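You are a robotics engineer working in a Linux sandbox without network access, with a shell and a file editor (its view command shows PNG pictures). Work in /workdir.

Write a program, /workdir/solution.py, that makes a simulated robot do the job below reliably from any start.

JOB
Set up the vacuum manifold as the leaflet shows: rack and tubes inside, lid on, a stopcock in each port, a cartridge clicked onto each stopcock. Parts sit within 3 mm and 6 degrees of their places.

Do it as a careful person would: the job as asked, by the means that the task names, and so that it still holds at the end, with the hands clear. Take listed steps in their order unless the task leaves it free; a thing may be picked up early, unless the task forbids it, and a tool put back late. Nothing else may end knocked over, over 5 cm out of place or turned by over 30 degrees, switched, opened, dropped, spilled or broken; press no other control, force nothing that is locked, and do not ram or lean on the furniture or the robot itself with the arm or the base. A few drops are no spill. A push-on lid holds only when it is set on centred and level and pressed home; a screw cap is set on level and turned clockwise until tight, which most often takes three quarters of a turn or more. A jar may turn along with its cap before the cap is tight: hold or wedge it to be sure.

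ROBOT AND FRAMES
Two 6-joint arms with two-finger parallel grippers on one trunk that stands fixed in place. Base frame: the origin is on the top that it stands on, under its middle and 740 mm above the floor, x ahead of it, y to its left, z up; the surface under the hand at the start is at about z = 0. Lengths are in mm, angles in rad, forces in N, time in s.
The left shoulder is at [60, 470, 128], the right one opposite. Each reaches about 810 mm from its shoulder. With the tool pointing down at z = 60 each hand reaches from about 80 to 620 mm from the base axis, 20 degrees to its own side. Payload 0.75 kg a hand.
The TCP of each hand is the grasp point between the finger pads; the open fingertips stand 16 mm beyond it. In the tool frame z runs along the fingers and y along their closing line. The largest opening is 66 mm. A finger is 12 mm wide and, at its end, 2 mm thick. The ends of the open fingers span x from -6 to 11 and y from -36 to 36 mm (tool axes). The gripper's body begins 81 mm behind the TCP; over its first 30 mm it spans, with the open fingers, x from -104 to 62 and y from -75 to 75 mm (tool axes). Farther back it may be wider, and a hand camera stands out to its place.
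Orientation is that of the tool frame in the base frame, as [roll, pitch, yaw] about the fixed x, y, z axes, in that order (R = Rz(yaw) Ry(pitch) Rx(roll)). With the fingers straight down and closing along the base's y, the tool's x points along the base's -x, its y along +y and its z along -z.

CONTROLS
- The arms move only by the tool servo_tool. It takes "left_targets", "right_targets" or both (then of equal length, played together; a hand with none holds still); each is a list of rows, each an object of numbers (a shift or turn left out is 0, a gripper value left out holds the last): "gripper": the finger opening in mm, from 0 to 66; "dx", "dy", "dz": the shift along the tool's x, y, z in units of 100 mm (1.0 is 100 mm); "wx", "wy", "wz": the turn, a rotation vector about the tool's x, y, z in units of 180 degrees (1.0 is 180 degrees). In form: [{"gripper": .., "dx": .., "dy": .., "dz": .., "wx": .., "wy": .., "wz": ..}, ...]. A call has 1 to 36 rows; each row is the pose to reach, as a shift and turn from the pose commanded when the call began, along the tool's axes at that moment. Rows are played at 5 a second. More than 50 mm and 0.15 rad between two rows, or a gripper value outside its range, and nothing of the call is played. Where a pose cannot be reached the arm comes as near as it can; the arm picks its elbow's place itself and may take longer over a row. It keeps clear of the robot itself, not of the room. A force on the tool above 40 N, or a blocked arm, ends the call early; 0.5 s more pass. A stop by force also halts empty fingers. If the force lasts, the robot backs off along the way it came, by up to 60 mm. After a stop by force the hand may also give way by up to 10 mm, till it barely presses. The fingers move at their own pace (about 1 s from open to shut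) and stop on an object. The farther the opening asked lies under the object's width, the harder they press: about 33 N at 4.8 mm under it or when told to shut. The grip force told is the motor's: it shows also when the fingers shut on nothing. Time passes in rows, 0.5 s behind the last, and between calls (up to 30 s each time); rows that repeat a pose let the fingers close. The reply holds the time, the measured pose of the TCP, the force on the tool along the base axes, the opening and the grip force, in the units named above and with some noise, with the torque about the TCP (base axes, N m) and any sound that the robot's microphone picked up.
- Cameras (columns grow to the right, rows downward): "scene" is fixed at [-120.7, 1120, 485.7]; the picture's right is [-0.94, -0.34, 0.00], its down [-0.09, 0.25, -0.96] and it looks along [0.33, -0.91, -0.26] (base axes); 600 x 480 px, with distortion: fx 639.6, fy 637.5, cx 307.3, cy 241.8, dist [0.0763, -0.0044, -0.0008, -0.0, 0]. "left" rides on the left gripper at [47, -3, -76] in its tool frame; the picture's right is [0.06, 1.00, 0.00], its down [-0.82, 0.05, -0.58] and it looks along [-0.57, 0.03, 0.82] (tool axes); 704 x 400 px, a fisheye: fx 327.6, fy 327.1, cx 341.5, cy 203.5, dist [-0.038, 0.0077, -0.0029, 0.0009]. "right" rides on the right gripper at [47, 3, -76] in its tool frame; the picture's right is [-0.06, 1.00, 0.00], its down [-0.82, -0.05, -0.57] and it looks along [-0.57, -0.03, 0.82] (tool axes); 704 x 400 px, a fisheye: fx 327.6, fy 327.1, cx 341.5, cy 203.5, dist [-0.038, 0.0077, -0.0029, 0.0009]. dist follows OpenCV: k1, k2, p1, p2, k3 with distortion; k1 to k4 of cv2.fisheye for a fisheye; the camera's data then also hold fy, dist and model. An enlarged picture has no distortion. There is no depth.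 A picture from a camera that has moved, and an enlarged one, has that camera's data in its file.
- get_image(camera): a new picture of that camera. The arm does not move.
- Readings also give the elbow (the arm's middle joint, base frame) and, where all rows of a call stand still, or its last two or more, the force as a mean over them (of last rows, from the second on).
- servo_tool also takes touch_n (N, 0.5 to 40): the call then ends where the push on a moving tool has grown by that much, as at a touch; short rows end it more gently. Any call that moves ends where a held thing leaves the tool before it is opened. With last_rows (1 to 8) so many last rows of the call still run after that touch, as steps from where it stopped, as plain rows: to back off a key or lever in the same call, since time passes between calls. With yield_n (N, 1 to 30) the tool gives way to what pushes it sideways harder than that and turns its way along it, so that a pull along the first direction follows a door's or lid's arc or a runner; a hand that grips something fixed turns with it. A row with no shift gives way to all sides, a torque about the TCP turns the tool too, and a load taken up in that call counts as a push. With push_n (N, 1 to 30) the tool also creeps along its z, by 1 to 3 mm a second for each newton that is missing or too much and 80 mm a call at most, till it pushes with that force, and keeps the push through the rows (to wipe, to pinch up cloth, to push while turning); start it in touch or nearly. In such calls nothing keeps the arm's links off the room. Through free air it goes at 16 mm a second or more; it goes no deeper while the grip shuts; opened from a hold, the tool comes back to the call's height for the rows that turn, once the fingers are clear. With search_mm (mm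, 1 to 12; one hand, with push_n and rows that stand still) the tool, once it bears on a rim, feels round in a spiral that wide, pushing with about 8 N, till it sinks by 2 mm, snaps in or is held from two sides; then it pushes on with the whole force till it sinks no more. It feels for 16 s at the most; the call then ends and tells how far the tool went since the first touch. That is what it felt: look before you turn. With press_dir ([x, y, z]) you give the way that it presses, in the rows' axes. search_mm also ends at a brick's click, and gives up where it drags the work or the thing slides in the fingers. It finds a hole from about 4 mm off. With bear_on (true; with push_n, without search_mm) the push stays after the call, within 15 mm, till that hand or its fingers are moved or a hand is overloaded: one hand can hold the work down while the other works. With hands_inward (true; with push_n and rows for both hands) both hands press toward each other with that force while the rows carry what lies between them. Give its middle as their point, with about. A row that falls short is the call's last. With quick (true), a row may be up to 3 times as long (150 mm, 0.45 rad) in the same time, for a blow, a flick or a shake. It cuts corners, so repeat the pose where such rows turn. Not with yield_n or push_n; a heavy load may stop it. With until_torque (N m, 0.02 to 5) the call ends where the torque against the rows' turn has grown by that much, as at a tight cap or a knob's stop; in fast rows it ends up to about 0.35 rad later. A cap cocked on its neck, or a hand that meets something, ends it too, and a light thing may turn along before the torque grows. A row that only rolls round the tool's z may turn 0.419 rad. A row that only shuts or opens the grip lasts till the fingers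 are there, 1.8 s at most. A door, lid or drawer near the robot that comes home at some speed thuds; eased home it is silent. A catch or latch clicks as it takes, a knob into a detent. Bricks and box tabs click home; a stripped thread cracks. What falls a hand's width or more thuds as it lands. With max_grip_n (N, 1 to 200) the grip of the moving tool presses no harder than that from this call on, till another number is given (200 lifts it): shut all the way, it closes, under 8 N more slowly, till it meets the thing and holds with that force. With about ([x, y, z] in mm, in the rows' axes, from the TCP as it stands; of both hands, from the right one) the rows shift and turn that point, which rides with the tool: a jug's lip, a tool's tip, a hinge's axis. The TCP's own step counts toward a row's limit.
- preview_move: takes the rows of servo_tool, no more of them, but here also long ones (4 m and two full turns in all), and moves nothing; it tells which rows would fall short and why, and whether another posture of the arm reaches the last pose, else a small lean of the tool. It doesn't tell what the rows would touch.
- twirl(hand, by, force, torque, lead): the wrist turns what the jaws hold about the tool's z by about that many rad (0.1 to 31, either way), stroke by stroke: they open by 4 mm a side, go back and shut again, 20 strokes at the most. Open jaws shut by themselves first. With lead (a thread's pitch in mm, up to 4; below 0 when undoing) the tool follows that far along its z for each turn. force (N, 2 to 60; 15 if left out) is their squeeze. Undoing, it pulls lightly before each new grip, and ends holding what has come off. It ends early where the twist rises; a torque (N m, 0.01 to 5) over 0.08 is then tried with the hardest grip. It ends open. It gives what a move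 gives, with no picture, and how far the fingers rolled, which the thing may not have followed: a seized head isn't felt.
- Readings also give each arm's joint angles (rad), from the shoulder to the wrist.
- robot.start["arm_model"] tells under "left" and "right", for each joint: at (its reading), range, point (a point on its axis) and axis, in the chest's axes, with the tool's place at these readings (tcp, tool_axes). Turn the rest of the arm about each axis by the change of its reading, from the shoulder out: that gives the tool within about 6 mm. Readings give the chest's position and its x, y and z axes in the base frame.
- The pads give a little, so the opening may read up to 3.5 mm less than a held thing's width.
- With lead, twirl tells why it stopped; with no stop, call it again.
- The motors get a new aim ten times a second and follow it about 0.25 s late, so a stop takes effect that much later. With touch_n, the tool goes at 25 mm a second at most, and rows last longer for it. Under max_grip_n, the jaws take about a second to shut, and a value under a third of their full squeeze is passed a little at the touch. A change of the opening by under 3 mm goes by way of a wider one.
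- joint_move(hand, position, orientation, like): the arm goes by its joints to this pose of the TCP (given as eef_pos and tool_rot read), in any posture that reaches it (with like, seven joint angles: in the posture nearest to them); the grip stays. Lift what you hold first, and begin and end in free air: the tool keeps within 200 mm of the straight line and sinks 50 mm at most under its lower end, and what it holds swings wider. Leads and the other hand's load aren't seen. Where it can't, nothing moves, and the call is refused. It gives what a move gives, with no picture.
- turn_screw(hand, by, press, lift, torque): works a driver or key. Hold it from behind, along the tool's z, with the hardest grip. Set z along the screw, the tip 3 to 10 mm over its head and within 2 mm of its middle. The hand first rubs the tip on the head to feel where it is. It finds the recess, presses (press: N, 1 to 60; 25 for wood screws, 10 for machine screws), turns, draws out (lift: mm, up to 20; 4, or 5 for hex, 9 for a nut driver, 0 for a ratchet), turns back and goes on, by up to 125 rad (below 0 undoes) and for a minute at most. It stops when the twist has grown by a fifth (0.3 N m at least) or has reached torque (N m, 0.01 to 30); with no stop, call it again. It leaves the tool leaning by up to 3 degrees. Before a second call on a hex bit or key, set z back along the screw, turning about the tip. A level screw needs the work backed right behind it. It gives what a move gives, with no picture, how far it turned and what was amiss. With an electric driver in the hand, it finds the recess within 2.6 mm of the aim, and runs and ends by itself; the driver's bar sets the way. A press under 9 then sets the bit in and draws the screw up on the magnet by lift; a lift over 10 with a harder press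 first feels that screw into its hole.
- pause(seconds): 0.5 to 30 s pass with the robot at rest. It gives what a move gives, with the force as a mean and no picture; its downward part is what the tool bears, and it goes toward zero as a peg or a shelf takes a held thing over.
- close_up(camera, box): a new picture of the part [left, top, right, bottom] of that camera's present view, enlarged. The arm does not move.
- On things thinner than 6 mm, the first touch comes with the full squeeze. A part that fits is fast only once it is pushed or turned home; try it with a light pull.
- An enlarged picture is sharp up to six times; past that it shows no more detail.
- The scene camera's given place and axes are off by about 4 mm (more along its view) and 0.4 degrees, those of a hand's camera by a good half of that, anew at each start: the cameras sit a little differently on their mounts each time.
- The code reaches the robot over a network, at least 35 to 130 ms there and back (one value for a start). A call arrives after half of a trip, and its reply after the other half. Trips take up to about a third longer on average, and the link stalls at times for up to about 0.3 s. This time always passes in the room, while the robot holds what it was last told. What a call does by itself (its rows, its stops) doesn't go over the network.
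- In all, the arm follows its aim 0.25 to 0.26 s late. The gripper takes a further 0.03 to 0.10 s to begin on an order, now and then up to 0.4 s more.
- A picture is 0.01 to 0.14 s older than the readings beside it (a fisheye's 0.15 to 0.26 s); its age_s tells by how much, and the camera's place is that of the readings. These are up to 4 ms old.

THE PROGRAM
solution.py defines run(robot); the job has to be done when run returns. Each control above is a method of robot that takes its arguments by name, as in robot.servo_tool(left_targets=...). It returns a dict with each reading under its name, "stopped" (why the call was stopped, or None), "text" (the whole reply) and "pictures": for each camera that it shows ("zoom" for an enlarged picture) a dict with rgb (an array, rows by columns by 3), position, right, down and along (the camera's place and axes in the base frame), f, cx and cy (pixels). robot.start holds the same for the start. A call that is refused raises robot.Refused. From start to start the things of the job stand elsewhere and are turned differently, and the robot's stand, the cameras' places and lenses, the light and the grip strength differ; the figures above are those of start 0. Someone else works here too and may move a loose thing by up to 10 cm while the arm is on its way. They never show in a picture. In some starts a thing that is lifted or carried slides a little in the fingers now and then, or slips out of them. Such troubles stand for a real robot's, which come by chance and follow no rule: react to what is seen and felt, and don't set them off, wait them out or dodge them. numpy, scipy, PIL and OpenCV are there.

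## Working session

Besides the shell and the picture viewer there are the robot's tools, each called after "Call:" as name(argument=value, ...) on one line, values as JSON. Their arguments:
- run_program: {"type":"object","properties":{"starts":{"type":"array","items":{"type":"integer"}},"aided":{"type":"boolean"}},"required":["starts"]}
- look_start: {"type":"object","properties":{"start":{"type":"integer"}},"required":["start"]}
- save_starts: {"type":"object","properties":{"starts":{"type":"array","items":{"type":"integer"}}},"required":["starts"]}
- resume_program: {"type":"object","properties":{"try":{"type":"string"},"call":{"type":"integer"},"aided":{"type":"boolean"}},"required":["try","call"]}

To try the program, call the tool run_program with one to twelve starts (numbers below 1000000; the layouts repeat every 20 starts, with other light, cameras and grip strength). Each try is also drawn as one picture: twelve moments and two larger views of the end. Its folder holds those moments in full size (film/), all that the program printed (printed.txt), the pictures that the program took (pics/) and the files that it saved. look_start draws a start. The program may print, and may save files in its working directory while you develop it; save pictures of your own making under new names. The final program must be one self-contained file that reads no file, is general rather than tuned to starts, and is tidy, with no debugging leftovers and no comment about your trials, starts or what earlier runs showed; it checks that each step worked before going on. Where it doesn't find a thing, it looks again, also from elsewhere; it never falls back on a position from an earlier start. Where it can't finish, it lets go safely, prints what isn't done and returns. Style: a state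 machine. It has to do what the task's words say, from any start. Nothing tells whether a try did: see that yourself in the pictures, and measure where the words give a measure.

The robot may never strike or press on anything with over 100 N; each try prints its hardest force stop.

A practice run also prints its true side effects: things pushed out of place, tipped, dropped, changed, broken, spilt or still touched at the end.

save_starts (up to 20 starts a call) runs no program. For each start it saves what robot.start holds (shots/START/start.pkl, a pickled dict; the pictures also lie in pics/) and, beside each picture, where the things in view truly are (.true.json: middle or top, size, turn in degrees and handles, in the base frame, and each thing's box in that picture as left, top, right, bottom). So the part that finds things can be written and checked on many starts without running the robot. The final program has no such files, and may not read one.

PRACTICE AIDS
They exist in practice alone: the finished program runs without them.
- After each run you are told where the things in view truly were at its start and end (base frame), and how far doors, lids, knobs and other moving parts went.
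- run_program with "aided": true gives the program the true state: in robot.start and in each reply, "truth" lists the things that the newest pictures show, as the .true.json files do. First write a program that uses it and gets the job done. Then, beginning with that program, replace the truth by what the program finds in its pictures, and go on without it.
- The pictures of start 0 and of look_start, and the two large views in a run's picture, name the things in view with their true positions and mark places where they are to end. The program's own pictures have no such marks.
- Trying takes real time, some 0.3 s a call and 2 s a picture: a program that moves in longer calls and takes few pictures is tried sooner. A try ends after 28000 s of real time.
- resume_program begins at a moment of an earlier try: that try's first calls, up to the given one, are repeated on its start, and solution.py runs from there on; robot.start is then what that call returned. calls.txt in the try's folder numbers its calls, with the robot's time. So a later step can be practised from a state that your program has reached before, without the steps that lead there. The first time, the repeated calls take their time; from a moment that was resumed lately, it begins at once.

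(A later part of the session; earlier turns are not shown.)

```bash
cd /workdir && cat vis.py && cat solution.py
```

```text
from lib import *
from scipy.ndimage import map_coordinates
PAINT={'white':(0,0,0),'metal':(-.5,0,0),'dark':(-.8,0,0),'blue':(-.5,-.2,-.45),'green':(-.6,-.4,.1),'red':(-.5,.65,.37),'cream':(0,.05,.18),'brass':(-.3,.15,.5),'glass':(0,0,0),'hole':(-1,0,0)}
def colours(rgb,blur=0.8,white=None):
    g=cv2.GaussianBlur(rgb.astype(np.float32),(0,0),blur)
    if white is None:
        p=g[::4,::4].reshape(-1,3);p=p[(p.min(1)>50)&(p.max(1)<250)&(p.max(1)<1.35*p.min(1))]
        white=np.median(p/p.mean(1,keepdims=True),0) if len(p)>200 else np.ones(3)
    g/=white.astype(np.float32)
    return np.stack([g.mean(2),g[...,0]-g[...,1],(g[...,0]+g[...,1])/2-g[...,2]],-1)
def sample(img,uv):
    uv=np.asarray(uv,np.float32);sh=uv.shape[:-1];n=int(np.prod(sh));pad=-n%512
    m=np.concatenate([uv.reshape(-1,2),np.zeros((pad,2),np.float32)]).reshape(-1,512,2)
    o=cv2.remap(img,m,None,cv2.INTER_LINEAR,borderMode=cv2.BORDER_REPLICATE)
    return o.reshape(n+pad,-1)[:n].reshape(sh+img.shape[2:])
def basis(a):
    a=unit(a);u=unit(np.cross(a,[0,1,0] if abs(a[1])<.9 else [1,0,0]));return u,np.cross(a,u)
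class Box:
    def __init__(s,lo,hi,paint,creases=True):
        s.lo,s.hi,s.paint,s.creases=np.array(lo,float),np.array(hi,float),paint,creases
    def edges(s,eye,step):
        out=[];c=(s.lo+s.hi)/2;h=(s.hi-s.lo)/2
        for k in range(3):
            i,j=(k+1)%3,(k+2)%3;n=max(int(2*h[k]/step),1)
            for a in(-1,1):
                for b in(-1,1):
                    seen=int(a*(eye[i]-c[i])>h[i])+int(b*(eye[j]-c[j])>h[j])
                    if s.paint!='glass' and (seen==0 or seen==2 and not s.creases): continue
                    P=np.tile(c,(n,1));P[:,k]+=((np.arange(n)+.5)/n*2-1)*h[k];P[:,i]+=a*h[i];P[:,j]+=b*h[j]
                    N=np.zeros((n,3));N[:,i]=a;N[:,j]=b
                    out.append((P,np.tile(np.eye(3)[k],(n,1)),N))
        return out
    def hit(s,eye,D,e):
        with np.errstate(divide='ignore',invalid='ignore'):
            a=(s.lo+e-eye)/D;b=(s.hi-e-eye)/D
        t0=np.minimum(a,b).max(1);t1=np.maximum(a,b).min(1)
        return np.where((t0<t1)&(t1>0),t0,np.inf)
class Rod:
    def __init__(s,a,b,r,paint,ends=(1,1),sides=True):
        s.a,s.b,s.r,s.paint,s.ends,s.sides=np.array(a,float),np.array(b,float),r,paint,ends,sides
        s.len=np.linalg.norm(s.b-s.a);s.ax=(s.b-s.a)/s.len;s.u,s.v=basis(s.ax)
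    def edges(s,eye,step):
        out=[];n=max(int(6.283*s.r/step),12);t=(np.arange(n)+.5)*6.283/n
        Rr=np.outer(np.cos(t),s.u)+np.outer(np.sin(t),s.v)
        for c,sg,on in((s.a,-1,s.ends[0]),(s.b,1,s.ends[1])):
            if on:
                P=c+s.r*Rr;keep=(((eye-P)*Rr).sum(1)>0)|(sg*(eye-c)@s.ax>0)
                out.append((P[keep],np.cross(s.ax,Rr)[keep],(Rr*(s.sides*0+1)+sg*s.ax*s.sides)[keep]))
        w=eye-s.a;w=w-(w@s.ax)*s.ax;d=np.linalg.norm(w)
        if s.sides and d>s.r:
            n=max(int(s.len/step),2);w=w/d
            for sg in(-1,1):
                N=w*s.r/d+sg*np.cross(s.ax,w)*np.sqrt(1-(s.r/d)**2)
                out.append((s.a+s.r*N+np.outer((np.arange(n)+.5)/n*s.len,s.ax),np.tile(s.ax,(n,1)),np.tile(N,(n,1))))
        return out
    def hit(s,eye,D,e):
        o=eye-s.a;oz=o@s.ax;dz=D@s.ax+1e-12;op=o-oz*s.ax;dp=D-np.outer(dz,s.ax)
        A=(dp*dp).sum(1)+1e-12;B=dp@op;q=B*B-A*(op@op-(s.r-e)**2);rt=np.sqrt(np.maximum(q,0))
        e=min(e,s.len/3);z0=(e-oz)/dz;z1=(s.len-e-oz)/dz
        t0=np.maximum((-B-rt)/A,np.minimum(z0,z1));t1=np.minimum((-B+rt)/A,np.maximum(z0,z1))
        return np.where((q>0)&(t0<t1)&(t1>0),t0,np.inf)
def disc(c,r,paint='hole',n=(0,0,1)):
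    return Rod(np.array(c)-.02*np.array(n),np.array(c)+.04*np.array(n),r,paint,(0,1),False)
def first_hit(parts,eye,P,e):
    t=np.array([p.hit(eye,P-eye,e) if p.paint!='glass' else np.full(len(P),np.inf) for p in parts])
    return t.min(0),t.argmin(0)
def edges(parts,eye,step):
    E=[(P,T,N,np.full(len(P),i)) for i,p in enumerate(parts) for P,T,N in p.edges(eye,step)]
    P,T,N,I=(np.concatenate(x) for x in zip(*E))
    keep=first_hit(parts,eye,P,.1)[0]>1-.15/np.linalg.norm(P-eye,axis=1)
    P,T,N,I=P[keep],T[keep],N[keep],I[keep]
    S=unit(np.cross(T,P-eye));S*=np.where((S*N).sum(1)<0,-1,1)[:,None]
    col=np.array([PAINT[p.paint] for p in parts],float)
    ti,ii=first_hit(parts,eye,P-.3*S,0);to,io=first_hit(parts,eye,P+.3*S,0)
    inner=np.where(np.isfinite(ti)[:,None],col[ii],col[I]);free=~np.isfinite(to)
    C=inner-np.where(free[:,None],0,col[io])
    chroma=np.linalg.norm(C[:,1:],axis=1)>.3
    C[chroma,0]=0
    signed=np.linalg.norm(C,axis=1)>.3
    C=np.where(signed[:,None],C/(np.linalg.norm(C,axis=1,keepdims=True)+1e-9),0)
    return P,T,S,C,I
def response(G,C):
    "G: (n,k,3) colour steps inward"
    return np.where(C.any(1)[:,None],(G*C[:,None]).sum(-1),np.sqrt(G[...,0]**2+2*G[...,1]**2+2*G[...,2]**2)*.8)
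def prep(cam):
    if not hasattr(cam,'col'): cam.col=colours(cam.rgb)
    if not hasattr(cam,'mask'):
        cam.mask=np.zeros(cam.rgb.shape[:2],np.uint8);cam.mask[3:-3,3:-3]=1
def usable(cam,uv):
    H,W=cam.mask.shape
    return cam.mask[np.clip(np.round(uv[...,1]).astype(int),0,H-1),np.clip(np.round(uv[...,0]).astype(int),0,W-1)]>0
def trace(parts,cam,M,reach,px=5):
    "M: object in camera frame"
    eye=inv(M)[:3,3];dist=np.linalg.norm(M[:3,3])
    P,T,S,C,I=edges(parts,eye,max(px*dist/cam.f[0],.3))
    Q=xf(M,P);uv=cam.projc(Q);ok=usable(cam,uv)&(Q[:,2]>5)
    P,T,S,C,I,Q,uv=(x[ok] for x in(P,T,S,C,I,Q,uv))
    if len(P)<4: return None
    t=unit(cam.projc(xf(M,P+.1*T))-uv);n=np.c_[-t[:,1],t[:,0]]
    n*=np.sign(((cam.projc(xf(M,P+.1*S))-uv)*n).sum(1)+1e-12)[:,None]
    k=np.arange(-reach-2,reach+3.)
    pts=uv[:,None]+k[None,:,None]*n[:,None]
    prof=sum(sample(cam.col,pts+a*t[:,None]) for a in(-1.5,0,1.5))/3
    r=response(prof[:,:-2]-prof[:,2:],C)*usable(cam,pts[:,1:-1])/(prof[...,0].mean(1,keepdims=True)+15)
    return P,uv,n,r,I
def twist(x): return pose(rv(x[3:]),x[:3])
def fit(parts,cam,M,reach=(8,5,3,2,2),info=None,M0=None,floor=.03):
    prep(cam);M0=M if M0 is None else M0
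    info=np.diag(1/np.array([30,30,30,.2,.2,.2])**2) if info is None else info
    for L in reach:
        tr=trace(parts,cam,M,L+2)
        if tr is None: return M,None,0,None
        P,uv,n,r,I=tr
        a,b,c=r[:,:-2],r[:,1:-1],r[:,2:]
        peak=(b>a)&(b>=c)&(b>floor)
        off=np.arange(-L-2,L+3.)+np.where(peak,.5*(a-c)/np.where(peak,a-2*b+c,1),0)
        st=np.where(peak,np.clip(b/.25,0,1)**.7*np.sqrt(np.maximum(b,0)/(b.max(1,keepdims=True)+1e-6).clip(1e-6)),0)
        J=np.stack([((cam.projc(xf(M@twist(e*s),P))-uv)*n).sum(1)/s for e,s in zip(np.eye(6),[.05]*3+[.001]*3)],1)
        D=inv(M0)@M;x0=np.r_[D[:3,3],logR(D[:3,:3])];x=np.zeros(6);rows=np.arange(len(P))
        for sg in np.geomspace(L,max(L/3,.7),4):
            e=off-(J@x)[:,None];w=st/(1+(e/sg)**2)**2
            j=w.argmax(1);w=w[rows,j];H=J.T@(J*w[:,None])/sg**2*.15
            x=np.linalg.solve(H+info,J.T@(w*off[rows,j])/sg**2*.15-info@x0)
        M=M@twist(x)
    e=off[rows,j]-J@x;good=(np.abs(e)<1.2)&(st[rows,j]>0)
    return M,H,good.mean(),dict(P=P,uv=uv+n*(J@x)[:,None],n=n,e=e,w=w,I=I,good=good)
def scores(parts,cam,M,moves,px=8,soft=1.0):
    "edge support for each of the poses moves @ M (camera frame)"
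    prep(cam);eye=inv(M)[:3,3];dist=np.linalg.norm(M[:3,3])
    P,T,S,C,I=edges(parts,eye,max(px*dist/cam.f[0],.3))
    col=cv2.GaussianBlur(cam.col,(0,0),soft);out=[]
    for mv in np.array_split(moves,len(moves)*len(P)//150000+1):
        A=mv@M;X=lambda P:P@A[:,:3,:3].transpose(0,2,1)+A[:,None,:3,3]
        uv=cam.projc(X(P));t=unit(cam.projc(X(P+.1*T))-uv);n=np.stack([-t[...,1],t[...,0]],-1)
        n*=np.sign(((cam.projc(X(P+.1*S))-uv)*n).sum(-1)+1e-12)[...,None]
        a,b=sample(col,uv-n*1.2*soft),sample(col,uv+n*1.2*soft);G=(a-b)/((a+b)[...,:1]/2+15)
        r=response(G.transpose(1,0,2),C).T
        out.append((np.tanh(r/.25)*usable(cam,uv)).mean(1))
    return np.concatenate(out)
def finger_mask(cam,gap):
    prep(cam)
    Tc=pose(np.array([[-.057,1,0],[-.82,-.047,-.57],[-.57,-.033,.82]]).T,[47,3,-76]) if cam.hand=='right' else pose(np.array([[.057,1,0],[-.82,.047,-.57],[-.57,.033,.82]]).T,[47,-3,-76])
    H,W=cam.mask.shape;v,u=np.mgrid[0:H:2,0:W:2];D=cam.rayc(np.stack([u,v],-1))@Tc[:3,:3].T;o=Tc[:3,3]
    m=np.zeros(u.shape,bool)
    for z in np.arange(18,-62,-2.):
        t=(z-o[2])/np.maximum(D[...,2],1e-3);x=o[0]+t*D[...,0];y=np.abs(o[1]+t*D[...,1]);d=16-z
        m|=(x<min(9+.36*d,33))&(x>-6-.35*d)&(y>gap/2-1.5)&(y<gap/2+4+min(.38*d,22))
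    m|=D[...,2]<.25
    if cam.model=='fisheye': m|=np.hypot(u-cam.c[0],v-cam.c[1])>338
    cam.mask&=cv2.resize((~m).astype(np.uint8),(W,H),interpolation=cv2.INTER_NEAREST)
def draw(parts,cam,M,k=2,img=None,colour=(0,255,0),crop=False,px=5):
    prep(cam)
    if img is None:
        img=cam.rgb[...,::-1].copy();img[cam.mask==0]=img[cam.mask==0]*[1,1,.5]
        img=cv2.resize(img,None,fx=k,fy=k,interpolation=cv2.INTER_CUBIC)
    P,T,S,C,I=edges(parts,inv(M)[:3,3],px*np.linalg.norm(M[:3,3])/cam.f[0]);uv=(cam.projc(xf(M,P))+.5)*k-.5
    for p in uv: cv2.circle(img,(int(p[0]*16),int(p[1]*16)),10,colour,-1,cv2.LINE_AA,4)
    if crop:
        a=np.maximum(uv.min(0)-30,0).astype(int);b=(uv.max(0)+30).astype(int);img=img[a[1]:b[1],a[0]:b[0]]
    return img
PORTS=[-82,-52,-22,22,52,82]
def lid(z0=8,z1=17,z2=29,z3=40,r=8,rh=3.2):
    return [Box([-112,-46,z0],[112,46,z1],'white',False),Box([-8,-15,z1],[8,15,z3],'white')]+[Rod([x,0,z1],[x,0,z2],r,'metal') for x in PORTS]
def shapefit(make,p0,views,iters=4):
    "views: [cam,M]; refines shape parameters and the poses in turn"
    p=np.array(p0,float)
    for it in range(iters):
        A=np.eye(len(p))*.05;b=np.zeros(len(p))
        for v in views:
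            cam=v[0];parts=make(*p);v[1],H,q,d=fit(parts,cam,v[1],(6,3,2) if it==0 else (3,2));M=v[1]
            from scipy.spatial import cKDTree
            eye=inv(M)[:3,3];Js=[];P=d['P'];uv=cam.projc(xf(M,P));n=d['n']
            for i in range(len(p)):
                pp=p.copy();pp[i]+=.1;col=np.zeros(len(P));pn=make(*pp)
                for k,(a,c) in enumerate(zip(parts,pn)):
                    sel=d['I']==k
                    if not sel.any(): continue
                    ea,ec=a.edges(eye,.2),c.edges(eye,.2)
                    Pc=np.concatenate([e[0] for e in ec]);Tc=np.concatenate([e[1] for e in ec]);j=cKDTree(Pc).query(P[sel])[1]
                    dv=Pc[j]-P[sel];dv-=(dv*Tc[j]).sum(1)[:,None]*Tc[j]
                    col[sel]=((cam.projc(xf(M,P[sel]+dv))-uv[sel])*n[sel]).sum(1)/.1
                Js.append(col)
            Js=np.array(Js).T;J=np.stack([((cam.projc(xf(M@twist(e*s),P))-uv)*n).sum(1)/s for e,s in zip(np.eye(6),[.05]*3+[.001]*3)],1)
            w=np.sqrt(d['w'])[:,None];J*=w;Js*=w;e=d['e']*w[:,0]
            Js-=J@np.linalg.solve(J.T@J+np.diag([1e-2]*3+[10]*3),J.T@Js)
            A+=Js.T@Js;b+=Js.T@e
        p+=np.linalg.solve(A,b)*1.3
    return p,1/np.sqrt(np.diag(A))
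def turns(a,n,roll,nr):
    return np.array([pose(rv([x,y,z]),[0,0,0]) for x in np.linspace(-a,a,n) for y in np.linspace(-a,a,n) for z in np.linspace(-roll,roll,nr)])
def multifit(parts,c,M,sp=6,sr=.04,n=6000,top=10,floor=.02,soft=3):
    rng=np.random.default_rng(0);best=None
    mv=np.array([twist(np.r_[rng.normal(0,sp,3),rng.normal(0,sr,3)*[.7,.7,1]]) for _ in range(n)])
    s=scores(parts,c,M,mv,soft=soft,px=22);info=np.diag(1/np.array([20,20,20,.05,.05,.05])**2)
    for i in np.argsort(-s)[:top]:
        A=fit(parts,c,mv[i]@M,(16,10,6,3,2),info,floor=floor)[0];q=scores(parts,c,A,np.eye(4)[None],px=5,soft=1)[0]
        if best is None or q>best[0]: best=q,A
    return best[1]
import sys; sys.path.insert(0,'/workdir')
from lib import *
def run(robot):
    d=Dev(robot)
    t=time.time()
    try: go(d)
    finally: d.save(); print('real',time.time()-t,t)
def look(d,h,P,dist,yaw,tilt,half,off=0.25):
    T=view(P,dist,yaw,tilt,off);print(T[:3,3],ik(h,T))
    d.go(h,T,hold=2);c=d.img(h)
    for k in half: zoomat(d,h,np.array(P,float),k,c)
def go(d):
    # start 1: rack at (155,2) yaw -78, tank at (334,-5) yaw -87
    d.go('left',pose(down(0),[330,400,280]))
    d.go('right',pose(down(0.5),[330,-330,250]))
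    for P,k in (([155,2,50],120),([334,-5,60],150),([400,270,50],130),([400,-280,10],150),([560,0,120],260),([0,0,100],250)): zoomat(d,'scene',np.array(P,float),k)
    look(d,'left',[334,-5,60],400,-1.52,0.6,[110],0)
    look(d,'left',[155,2,50],400,-1.36,0.7,[80],0)
    look(d,'left',[155,2,50],330,-1.9,0.4,[120],0)
    look(d,'left',[155,2,50],300,-1.57,0.0,[120],0.2)
    look(d,'left',[334,-5,60],330,-0.9,0.2,[150],0.1)
    look(d,'left',[334,-5,60],280,-1.5,0.0,[150],0.3)
    look(d,'left',[334,-5,60],280,0,0.0,[150],0.4)
    look(d,'left',[364,270,50],250,0,0.2,[110,50],0.2)
    d.go('left',pose(down(-0.5),[330,400,220]))
    look(d,'left',[364,270,50],260,-2.0,0.5,[110,50],0.0)
    look(d,'right',[321,-284,23],200,0.3,0.2,[30],0.3)
    look(d,'right',[321,-284,23],200,1.3,0.5,[30],0.1)
    look(d,'right',[321,-284,23],150,1.3,-0.2,[30],0.5)
    look(d,'right',[447,-127,19],200,0.8,0.7,[30],0.0)
    look(d,'right',[245,-280,20],200,1.0,0.2,[130,50],0.2)
    look(d,'right',[430,-280,20],260,0.0,0.0,[150],0.3)
    look(d,'right',[430,-280,20],260,1.57,0.5,[150],0.0)
```

View /workdir/start0/pics/000_scene.png

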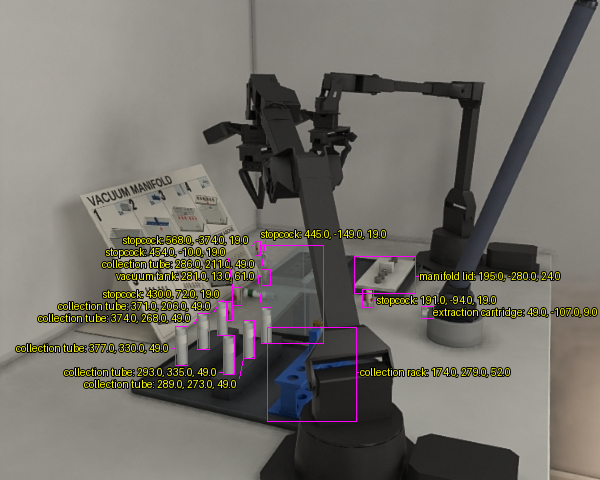

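```bash
cd /workdir && ls runs runs/007_start1/pics runs/006_start13/pics | head -150; cat alltrue.py; cat mont.py; cat meas.py; cat an3.py; python3 alltrue.py | head -70
```

```text
runs:
002_start1
003_start4
004_start2
005_start1
005_start10
005_start13
005_start2
005_start22
005_start33
006_start13
007_start1

runs/006_start13/pics:
000_left.json
000_left.png
000_right.json
000_right.png
000_scene.json
000_scene.png
004_left.json
004_left.png
005_zoom.json
005_zoom.png
008_left.json
008_left.png
009_zoom.json
009_zoom.png
013_left.json
013_left.png
014_zoom.json
014_zoom.png
016_left.json
016_left.png
017_zoom.json
017_zoom.png
020_left.json
020_left.png
021_zoom.json
021_zoom.png
023_left.json
023_left.png
024_zoom.json
024_zoom.png
027_right.json
027_right.png
028_zoom.json
028_zoom.png
032_right.json
032_right.png
033_zoom.json
033_zoom.png
036_right.json
036_right.png
037_zoom.json
037_zoom.png
041_left.json
041_left.png
042_zoom.json
042_zoom.png
043_zoom.json
043_zoom.png
044_right.json
044_right.png
047_left.json
047_left.png
048_zoom.json
048_zoom.png
049_zoom.json
049_zoom.png
050_right.json
050_right.png
052_left.json
052_left.png
053_zoom.json
053_zoom.png
054_zoom.json
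054_zoom.png
055_right.json
055_right.png
058_left.json
058_left.png
059_zoom.json
059_zoom.png
060_zoom.json
060_zoom.png
061_right.json
061_right.png
063_left.json
063_left.png
064_zoom.json
064_zoom.png
065_zoom.json
065_zoom.png
066_right.json
066_right.png

runs/007_start1/pics:
000_left.json
000_left.png
000_right.json
000_right.png
000_scene.json
000_scene.png
003_zoom.json
003_zoom.png
004_zoom.json
004_zoom.png
005_zoom.json
005_zoom.png
006_zoom.json
006_zoom.png
007_zoom.json
007_zoom.png
008_zoom.json
008_zoom.png
011_left.json
011_left.png
012_zoom.json
012_zoom.png
014_left.json
014_left.png
015_zoom.json
015_zoom.png
017_left.json
017_left.png
018_zoom.json
018_zoom.png
021_left.json
021_left.png
022_zoom.json
022_zoom.png
024_left.json
024_left.png
025_zoom.json
025_zoom.png
028_left.json
028_left.png
029_zoom.json
029_zoom.png
031_left.json
031_left.png
032_zoom.json
032_zoom.png
034_left.json
034_left.png
import json,pickle
def things(s):
    T={}
    for c in ('scene','left','right'):
        for t in json.load(open(f'shots/{s}/pics/000_{c}.true.json'))['things']:
            T[(t['name'],tuple(t['centre']))]=t
    return list(T.values())
if __name__=='__main__':
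  for s in range(20):
    d=pickle.load(open(f'shots/{s}/start.pkl','rb'))
    p=d['pictures']['scene']
    print('==',s,p['position'],p['f'],p['rgb'].shape,d['pictures']['left']['f'],d['left_eef_pos'],d['right_eef_pos'])
    by={}
    for t in things(s): by.setdefault(t['name'],[]).append(t)
    for n,l in by.items():
        print('  ',n,l[0]['size'],' '.join('(%d,%d,%d|%d,%d)'%(*t['centre'],t['yaw'],t['tilt']) for t in l))
import cv2,numpy as np,sys
def mont(files,cols,out,scale=1.0,labels=None):
    ims=[cv2.imread(f) if isinstance(f,str) else f for f in files]
    h=max(i.shape[0] for i in ims);w=max(i.shape[1] for i in ims)
    rows=(len(ims)+cols-1)//cols
    M=np.zeros((rows*h,cols*w,3),np.uint8)
    for k,i in enumerate(ims):
        i=i.copy()
        cv2.putText(i,str(labels[k] if labels else k),(5,20),0,0.7,(0,255,255),2)
        M[k//cols*h:k//cols*h+i.shape[0],k%cols*w:k%cols*w+i.shape[1]]=i
    if scale!=1: M=cv2.resize(M,None,fx=scale,fy=scale,interpolation=cv2.INTER_AREA if scale<1 else cv2.INTER_CUBIC)
    cv2.imwrite(out,M)
if __name__=='__main__':
    mont(sys.argv[4:],int(sys.argv[2]),sys.argv[1],float(sys.argv[3]),[f.split('/')[-1][:-4] for f in sys.argv[4:]])
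from lib import *
import sys
def grid(f,out,box=None,k=1):
    im=cv2.imread(f)
    x0=y0=0
    if box: x0,y0=box[:2];im=im[box[1]:box[3],box[0]:box[2]]
    im=cv2.resize(im,None,fx=k,fy=k,interpolation=cv2.INTER_CUBIC)
    st=50 if k<2 else 20
    for x in range((x0//st+1)*st,x0+int(im.shape[1]/k),st):
        X=int((x-x0+.5)*k);cv2.line(im,(X,0),(X,8),(0,255,255));cv2.putText(im,str(x),(X-10,20),0,.35,(0,255,255))
    for y in range((y0//st+1)*st,y0+int(im.shape[0]/k),st):
        Y=int((y-y0+.5)*k);cv2.line(im,(0,Y),(8,Y),(0,255,255));cv2.putText(im,str(y),(10,Y+3),0,.35,(0,255,255))
    cv2.imwrite(out,im)
def ortho(cam,T,z,xr,yr,k=4):
    X,Y=np.meshgrid(np.arange(xr[0]*k,xr[1]*k)/k,np.arange(yr[1]*k,yr[0]*k,-1)/k)
    u=cam.proj(xf(T,np.stack([X,Y,0*X+z],-1))).astype(np.float32)
    im=cv2.remap(cam.rgb[...,::-1].copy(),u[...,0],u[...,1],cv2.INTER_CUBIC)
    for x in range(-(-xr[0]//10)*10,xr[1],10):
        a=(x-xr[0])*k;cv2.line(im,(a,0),(a,8),(0,255,255))
        if x%20==0: cv2.putText(im,str(x),(a-10,20),0,.35,(0,255,255))
    for y in range(-(-yr[0]//10)*10,yr[1],10):
        a=(yr[1]-y)*k;cv2.line(im,(0,a),(8,a),(0,255,255));cv2.putText(im,str(y),(10,a+3),0,.35,(0,255,255))
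    return im
from vis import *
from scipy.optimize import least_squares
data=pickle.load(open('calib1.pkl','rb'));T=pose(Rz(-np.pi/2),[245,-280,4]);h='right';MT=MOUNT[h]
S=list(data)
for st in S:
  for v in data[st]:
    v['q']=ik(h,v['camT']@inv(MT));v['L']=np.linalg.cholesky(v['H']).T;v['g']=gravity(h,v['q'])
    c=ik(h,v['lg']['cmd'][h]);v['qc']=c
def err(v,p,sh):
    q=v['q']+p[:6]/57.3+sh[:6]/57.3*v['g']+sh[6:12]/57.3*np.tanh(v['g']/.03)
    M=inv(fk(h,q)@MT@twist(np.r_[p[6:9],p[9:12]/57.3]))@T@twist([p[12],p[13],0,0,0,p[14]/57.3])
    D=inv(v['M'])@M;return np.r_[D[:3,3],logR(D[:3,:3])]
for mode in (0,1):
  def res(x):
    o=[]
    for i,st in enumerate(S):
        p=x[12+15*i:27+15*i]
        o+=[v['L']@err(v,p,x[:12]*mode) for v in data[st]]+[p/np.r_[[3]*6,[2]*3,[.3]*3,.5,.5,.5]]
    return np.concatenate(o+[x[:12]/2])
  from scipy.sparse import lil_matrix
  n=len(res(np.zeros(12+15*len(S))));sp=lil_matrix((n,12+15*len(S)));sp[:,:12]=1;k=0
  for i,st in enumerate(S): m=6*len(data[st])+15;sp[k:k+m,12+15*i:27+15*i]=1;k+=m
  r=least_squares(res,np.zeros(12+15*len(S)),loss='soft_l1',jac_sparsity=sp,max_nfev=15,x_scale='jac')
  print('mode',mode,r.cost,r.x[:12]*mode)
  for i,st in enumerate(S):
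    p=r.x[12+15*i:27+15*i];E=np.array([err(v,p,r.x[:12]*mode) for v in data[st]])
    print(st,p,'med',np.median(abs(E),0)*[1,1,1,57,57,57],'90%',np.percentile(abs(E),90,0)*[1,1,1,57,57,57])
== 0 [-120.7 1120.   485.7] 639.6 (480, 600, 3) 327.6 [347.0, 62.3, 253.2] [329.1, -258.6, 255.4]
   vacuum tank [224.0, 112.0, 121.0] (281,13,61|-87,0)
   collection rack [198.0, 66.0, 96.0] (174,279,52|-93,0)
   collection tube [16.0, 16.0, 90.0] (293,335,49|-93,0) (289,273,49|-93,0) (286,211,49|-93,0) (377,330,49|-93,0) (374,268,49|-93,0) (371,206,49|-93,0)
   manifold lid [224.0, 92.0, 40.0] (195,-280,24|-90,0)
   stopcock [12.0, 20.0, 37.0] (430,72,19|-172,0) (405,-465,19|-166,0) (454,-10,19|162,0) (568,-374,19|-7,0) (191,-94,19|79,0) (445,-149,19|-94,0)
   extraction cartridge [20.0, 20.0, 74.0] (49,-107,9|-32,88)
== 1 [ -65.   234.  1455.8] 639.6 (480, 600, 3) 327.6 [286.9, 27.6, 252.9] [308.3, -282.9, 322.5]
   vacuum tank [224.0, 112.0, 121.0] (334,-5,61|-87,0)
   collection rack [198.0, 66.0, 96.0] (155,2,48|-78,0)
   collection tube [16.0, 16.0, 90.0] (363,332,49|-89,0) (364,270,49|-89,0) (365,208,49|-89,0) (448,333,49|-89,0) (449,271,49|-89,0) (450,209,49|-89,0)
   manifold lid [224.0, 92.0, 40.0] (245,-280,24|-90,0)
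   stopcock [12.0, 20.0, 37.0] (451,46,19|-142,0) (76,-149,19|59,0) (447,-127,19|83,0) (241,-36,19|27,0) (321,-284,23|68,0) (485,-334,23|-62,0)
   extraction cartridge [20.0, 20.0, 74.0] (446,109,9|-85,88)
== 2 [-200.5  301.1 1490. ] 639.6 (480, 600, 3) 327.6 [300.1, 470.6, 324.0] [292.1, -299.4, 331.7]
   vacuum tank [224.0, 112.0, 121.0] (190,-66,61|-174,0)
   collection rack [198.0, 66.0, 96.0] (250,270,52|-90,0)
   collection tube [16.0, 16.0, 90.0] (365,332,49|-90,0) (365,270,49|-90,0) (365,208,49|-90,0) (450,332,49|-90,0) (450,270,49|-90,0) (450,208,49|-90,0)
   manifold lid [224.0, 92.0, 40.0] (245,-280,24|-90,0)
   stopcock [12.0, 20.0, 37.0] (482,-42,19|29,0) (420,-30,19|145,0) (138,-303,5|-85,90) (131,-284,19|72,0) (332,-249,23|-17,0) (447,-467,19|56,0)
   extraction cartridge [20.0, 20.0, 74.0] (416,39,9|-5,88)
== 3 [-168.9 1159.5 1266.1] 639.6 (480, 600, 3) 327.6 [287.8, 21.0, 252.7] [343.4, -238.0, 255.7]
   vacuum tank [224.0, 112.0, 121.0] (335,-5,61|-90,0)
   collection rack [198.0, 66.0, 96.0] (234,278,52|-97,0)
   collection tube [16.0, 16.0, 90.0] (356,325,49|-97,0) (348,263,49|-97,0) (340,202,49|-97,0) (440,314,49|-97,0) (432,252,49|-97,0) (424,191,49|-97,0)
   manifold lid [224.0, 92.0, 40.0] (245,-280,24|-90,0)
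   stopcock [12.0, 20.0, 37.0] (214,46,19|-118,0) (485,-241,9|-92,90) (251,-3,19|38,0) (432,-129,19|-168,0) (349,-148,19|-32,0)
   extraction cartridge [20.0, 20.0, 74.0] (604,-295,9|-133,88) (433,-16,8|71,88)
== 4 [ -13.8    2.9 1100.5] 639.6 (480, 600, 3) 327.6 [286.4, 36.5, 254.1] [406.7, -361.3, 256.5]
   vacuum tank [224.0, 112.0, 121.0] (333,7,61|-173,0)
   collection rack [198.0, 66.0, 96.0] (181,258,52|-96,0)
   collection tube [16.0, 16.0, 90.0] (302,307,49|-96,0) (295,245,49|-96,0) (288,183,49|-96,0) (387,297,49|-96,0) (380,236,49|-96,0) (373,174,49|-96,0)
   manifold lid [224.0, 92.0, 40.0] (245,-280,24|-90,0)
   stopcock [12.0, 20.0, 37.0] (120,-135,19|-70,0) (531,-397,12|85,122) (411,-96,19|-167,0) (487,-26,19|-56,0) (406,-301,23|-155,0) (322,-156,19|-50,0)
   extraction cartridge [20.0, 20.0, 74.0] (405,-242,12|-23,88)
== 5 [-283.1 -126.9 1537.3] 639.6 (480, 600, 3) 327.6 [300.2, 469.4, 324.2] [302.6, -442.5, 344.4]
   vacuum tank [224.0, 112.0, 121.0] (280,9,61|-89,0)
   collection rack [198.0, 66.0, 96.0] (184,273,52|-93,0)
   collection tube [16.0, 16.0, 90.0] (302,329,49|-93,0) (298,267,49|-93,0) (295,205,49|-93,0) (387,324,49|-93,0) (383,262,49|-93,0) (380,200,49|-93,0)
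   manifold lid [224.0, 92.0, 40.0] (195,-280,24|-90,0)
   stopcock [12.0, 20.0, 37.0] (120,-13,19|52,0) (423,-22,19|-27,0) (434,-112,19|-177,0) (73,-213,19|-131,0) (174,-15,19|-160,0) (120,-212,19|-31,0)
   extraction cartridge [20.0, 20.0, 74.0] (378,-270,41|28,0)
== 6 [   5.2 -138.1 1191.9] 480.2 (480, 600, 3) 327.6 [395.6, 468.5, 248.1] [321.8, -266.8, 256.7]
   vacuum tank [224.0, 112.0, 121.0] (484,-46,61|101,0)
   collection rack [198.0, 66.0, 96.0] (302,215,52|-89,0)
   collection tube [16.0, 16.0, 90.0] (416,278,49|-89,0) (417,216,49|-89,0) (418,154,49|-89,0) (501,279,49|-89,0) (502,217,49|-89,0) (503,155,49|-89,0)
   manifold lid [224.0, 92.0, 40.0] (328,-335,24|93,0)
   stopcock [12.0, 20.0, 37.0] (361,-151,19|-26,0) (226,-312,19|136,0) (467,-519,19|177,0) (195,-265,19|-150,0) (502,-539,19|3,0) (563,-460,19|-105,0)
   extraction cartridge [20.0, 20.0, 74.0] (322,-122,9|-176,88)
== 7 [  38.7  241.4 1113.9] 468.0 (480, 600, 3) 327.6 [395.8, 469.4, 299.3] [300.7, -291.1, 306.2]
   vacuum tank [224.0, 112.0, 121.0] (226,6,61|-60,0)
   collection rack [198.0, 66.0, 96.0] (252,269,52|-90,0)
   collection tube [16.0, 16.0, 90.0] (366,332,49|-90,0) (367,270,49|-90,0) (367,208,49|-90,0) (451,333,49|-90,0) (452,271,49|-90,0) (452,209,49|-90,0)
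   manifold lid [224.0, 92.0, 40.0] (245,-280,24|-90,0)
   stopcock [12.0, 20.0, 37.0] (475,100,19|100,0) (546,-429,19|-5,0) (491,-128,19|95,0) (418,-149,12|76,105) (368,-68,19|-55,0) (498,-240,23|28,0)
   extraction cartridge [20.0, 20.0, 74.0] (461,-59,9|69,88)
== 8 [  92.1   71.8 1196.1] 518.0 (480, 600, 3) 327.6 [287.5, 23.9, 254.2] [338.2, -292.0, 286.4]
   vacuum tank [224.0, 112.0, 121.0] (417,-35,61|-18,0)
   collection rack [198.0, 66.0, 96.0] (277,233,52|-96,0)
   collection tube [16.0, 16.0, 90.0] (398,284,49|-96,0) (392,222,49|-96,0) (386,160,49|-96,0) (482,276,49|-96,0) (476,214,49|-96,0) (470,152,49|-96,0)
   manifold lid [224.0, 92.0, 40.0] (295,-330,24|-90,0)
   stopcock [12.0, 20.0, 37.0] (456,-411,9|107,90) (166,-278,19|-64,0) (315,-181,19|62,0) (247,52,19|129,0) (376,-199,19|40,0) (474,-317,23|-100,0)
   extraction cartridge [20.0, 20.0, 74.0] (540,-323,12|180,88)
== 9 [-134.6  483.2  961.7] 522.5 (480, 600, 3) 327.6 [299.7, 470.1, 315.4] [314.4, -390.9, 321.0]
   vacuum tank [224.0, 112.0, 121.0] (240,-11,61|-67,0)
   collection rack [198.0, 66.0, 96.0] (198,261,52|-89,0)
   collection tube [16.0, 16.0, 90.0] (312,324,49|-89,0) (313,262,49|-89,0) (314,200,49|-89,0) (397,325,49|-89,0) (398,263,49|-89,0) (399,201,49|-89,0)
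   manifold lid [224.0, 92.0, 40.0] (195,-280,24|-90,0)
   stopcock [12.0, 20.0, 37.0] (546,-285,19|-16,0) (466,-465,19|-73,0) (358,12,19|-1,0) (432,-175,9|-77,90) (274,-282,23|64,0) (367,-72,19|-144,0)
   extraction cartridge [20.0, 20.0, 74.0] (277,-237,12|145,88)
```

```bash
cd /workdir && python3 mont.py v/a.png 3 0.62 runs/006_start13/pics/{028,033,037,014,017,021}_zoom.png && ls runs/007_start1/pics/*.png | xargs -n1 basename | tr '\n' ' '
```

```text
000_left.png 000_right.png 000_scene.png 003_zoom.png 004_zoom.png 005_zoom.png 006_zoom.png 007_zoom.png 008_zoom.png 011_left.png 012_zoom.png 014_left.png 015_zoom.png 017_left.png 018_zoom.png 021_left.png 022_zoom.png 024_left.png 025_zoom.png 028_left.png 029_zoom.png 031_left.png 032_zoom.png 034_left.png 
```

View /workdir/v/a.png

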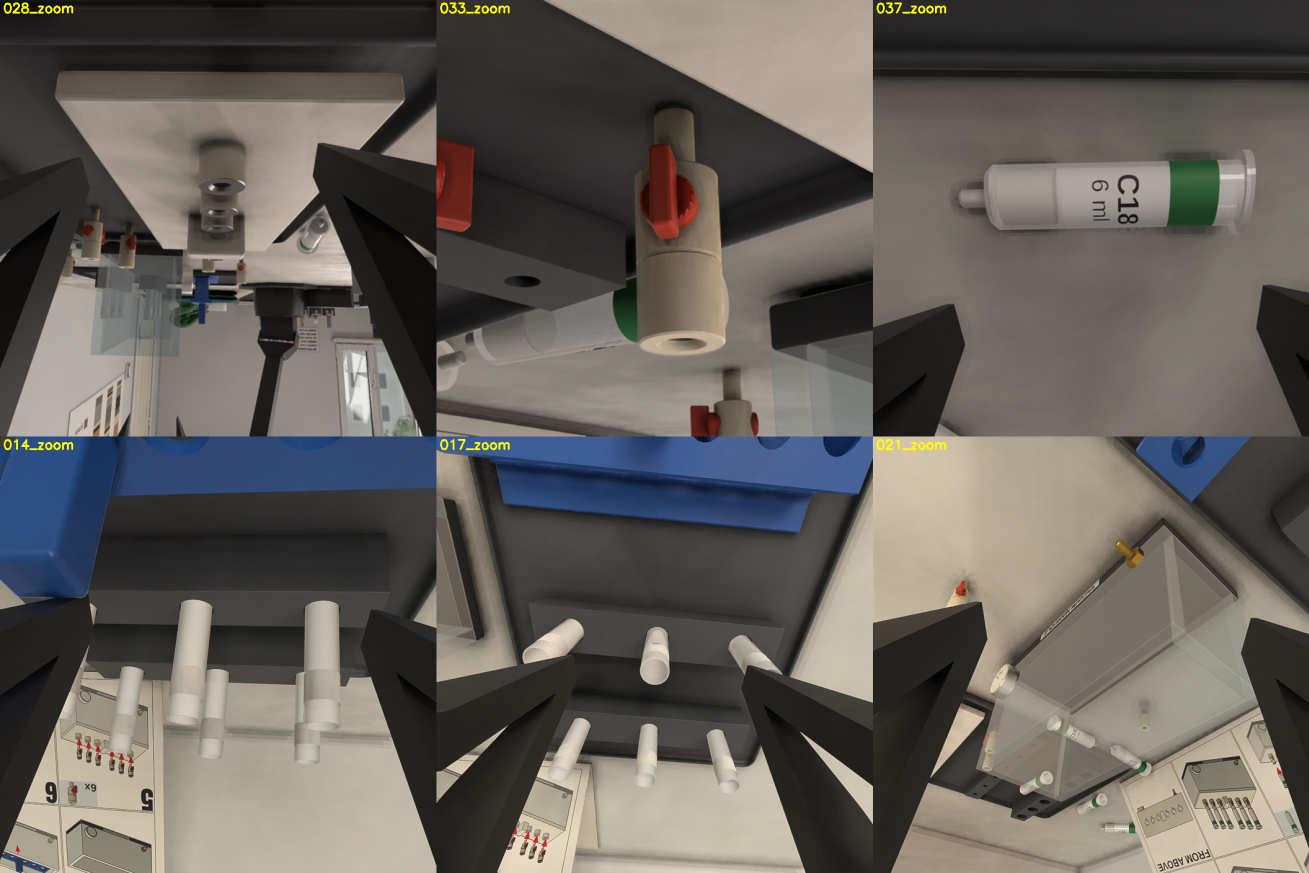

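```bash
cd /workdir && python3 mont.py v/a.png 3 0.75 runs/007_start1/pics/{000_scene,004_zoom,005_zoom,006_zoom,007_zoom,008_zoom}.png; python3 alltrue.py | sed -n '71,200p' | grep -v 'collection' | cut -c1-200
```

```text
== 10 [ -86.5  189.7 1461.4] 598.2 (480, 600, 3) 327.6 [395.3, 472.2, 249.5] [295.0, -340.0, 256.6]
   vacuum tank [224.0, 112.0, 121.0] (335,-5,61|-90,0)
   manifold lid [224.0, 92.0, 40.0] (245,-280,24|-90,0)
   stopcock [12.0, 20.0, 37.0] (490,-343,23|-118,0) (248,44,19|92,0) (97,-59,19|-159,0) (319,-482,19|83,0) (563,-253,19|58,0) (476,-272,23|107,0)
   extraction cartridge [20.0, 20.0, 74.0] (406,-140,8|-90,88)
== 11 [ -59.9   28.1 1036. ] 618.2 (480, 600, 3) 327.6 [286.5, 35.2, 253.2] [291.7, -300.6, 344.1]
   vacuum tank [224.0, 112.0, 121.0] (335,-5,61|-90,0)
   manifold lid [224.0, 92.0, 40.0] (245,-280,24|-90,0)
   stopcock [12.0, 20.0, 37.0] (414,-242,23|127,0) (176,77,19|-139,0) (333,-148,19|-128,0) (477,-92,19|8,0) (407,-142,19|-111,0) (499,-382,23|-167,0)
   extraction cartridge [20.0, 20.0, 74.0] (216,-73,9|-119,88)
== 12 [  36.9  -33.1 1171.2] 455.6 (480, 600, 3) 327.6 [396.3, 470.3, 298.1] [310.3, -281.5, 304.4]
   vacuum tank [224.0, 112.0, 121.0] (290,-43,61|16,0)
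   manifold lid [224.0, 92.0, 40.0] (245,-330,24|-90,0)
   stopcock [12.0, 20.0, 37.0] (561,-531,19|140,0) (518,-344,19|115,0) (395,-164,19|-117,0) (403,-411,23|-147,0) (97,-283,19|34,0) (256,-502,19|48,0)
   extraction cartridge [20.0, 20.0, 74.0] (316,-323,13|11,88)
== 13 [-117.4  -95.5 1494.3] 639.6 (480, 600, 3) 327.6 [286.9, 29.2, 253.3] [390.8, -379.4, 255.6]
   vacuum tank [224.0, 112.0, 121.0] (322,14,61|-94,0)
   manifold lid [224.0, 92.0, 40.0] (245,-280,24|-90,0)
   stopcock [12.0, 20.0, 37.0] (249,-142,19|177,0) (314,-199,23|-32,0) (205,-18,19|-165,0) (330,-235,23|-167,0) (431,-46,19|41,0) (663,-280,19|76,0)
   extraction cartridge [20.0, 20.0, 74.0] (537,-303,9|2,88)
== 14 [ 107.    97.  1080.6] 418.2 (480, 600, 3) 327.6 [286.3, 34.0, 254.6] [331.1, -254.6, 256.8]
   vacuum tank [224.0, 112.0, 121.0] (266,-11,61|166,0)
   manifold lid [224.0, 92.0, 40.0] (245,-280,24|-90,0)
   stopcock [12.0, 20.0, 37.0] (285,-435,19|-139,0) (417,-144,19|127,0) (487,-20,19|-136,0) (391,-193,23|-7,0) (521,-343,19|34,0) (392,-250,11|-144,90)
   extraction cartridge [20.0, 20.0, 74.0] (86,-225,9|-122,88)
== 15 [ -21.1  738.8 1113.4] 639.6 (480, 600, 3) 327.6 [287.7, 20.3, 253.9] [316.5, -314.8, 281.3]
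   vacuum tank [224.0, 112.0, 121.0] (253,-54,61|-176,0)
   manifold lid [224.0, 92.0, 40.0] (278,-313,24|-90,0)
   stopcock [12.0, 20.0, 37.0] (530,-542,19|160,0) (365,-379,23|17,0) (474,-252,23|171,0) (406,-56,19|-87,0) (669,-334,19|-140,0) (488,-508,19|-18,0)
   extraction cartridge [20.0, 20.0, 74.0] (476,-41,9|19,88)
== 16 [  37.6    4.8 1209.5] 444.3 (480, 600, 3) 327.6 [300.2, 471.3, 323.1] [301.2, -366.1, 328.4]
   vacuum tank [224.0, 112.0, 121.0] (196,2,61|-70,0)
   manifold lid [224.0, 92.0, 40.0] (241,-273,24|-90,0)
   stopcock [12.0, 20.0, 37.0] (431,-44,19|-135,0) (384,66,19|-3,0) (332,-343,23|-12,0) (398,-252,9|95,90) (541,-382,19|87,0) (278,-416,19|23,0)
   extraction cartridge [20.0, 20.0, 74.0] (411,-110,8|-50,88)
== 17 [ -77.5   87.4 1118. ] 424.6 (480, 600, 3) 327.6 [300.2, 470.9, 324.0] [257.1, -330.7, 374.7]
   vacuum tank [224.0, 112.0, 121.0] (304,16,61|-87,0)
   manifold lid [224.0, 92.0, 40.0] (195,-280,24|-90,0)
   stopcock [12.0, 20.0, 37.0] (189,35,19|-109,0) (434,-173,23|-179,0) (425,49,19|109,0) (477,-436,19|90,0) (93,-226,7|86,90) (276,-228,23|-11,0)
   extraction cartridge [20.0, 20.0, 74.0] (284,-430,8|55,88)
== 18 [-112.1  406.8 1013.3] 456.7 (480, 600, 3) 327.6 [396.2, 468.6, 287.5] [321.3, -405.4, 295.0]
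   vacuum tank [224.0, 112.0, 121.0] (182,6,61|-109,0)
   manifold lid [224.0, 92.0, 40.0] (145,-280,24|-90,0)
   stopcock [12.0, 20.0, 37.0] (556,-276,19|0,0) (327,-25,19|116,0) (324,60,19|-133,0) (347,-523,19|67,0) (395,-249,23|76,0) (7,-294,19|-145,0)
   extraction cartridge [20.0, 20.0, 74.0] (290,-358,12|177,88)
== 19 [  15.6  270.2 1099. ] 522.9 (480, 600, 3) 327.6 [300.0, 469.7, 324.0] [270.5, -228.5, 333.3]
   vacuum tank [224.0, 112.0, 121.0] (216,12,61|166,0)
   manifold lid [224.0, 92.0, 40.0] (245,-280,24|-90,0)
   stopcock [12.0, 20.0, 37.0] (451,-40,19|167,0) (487,-220,23|145,0) (420,-53,19|2,0) (316,-331,23|-122,0) (553,-338,19|-154,0) (239,-111,19|-126,0)
   extraction cartridge [20.0, 20.0, 74.0] (465,37,9|-98,88)
```

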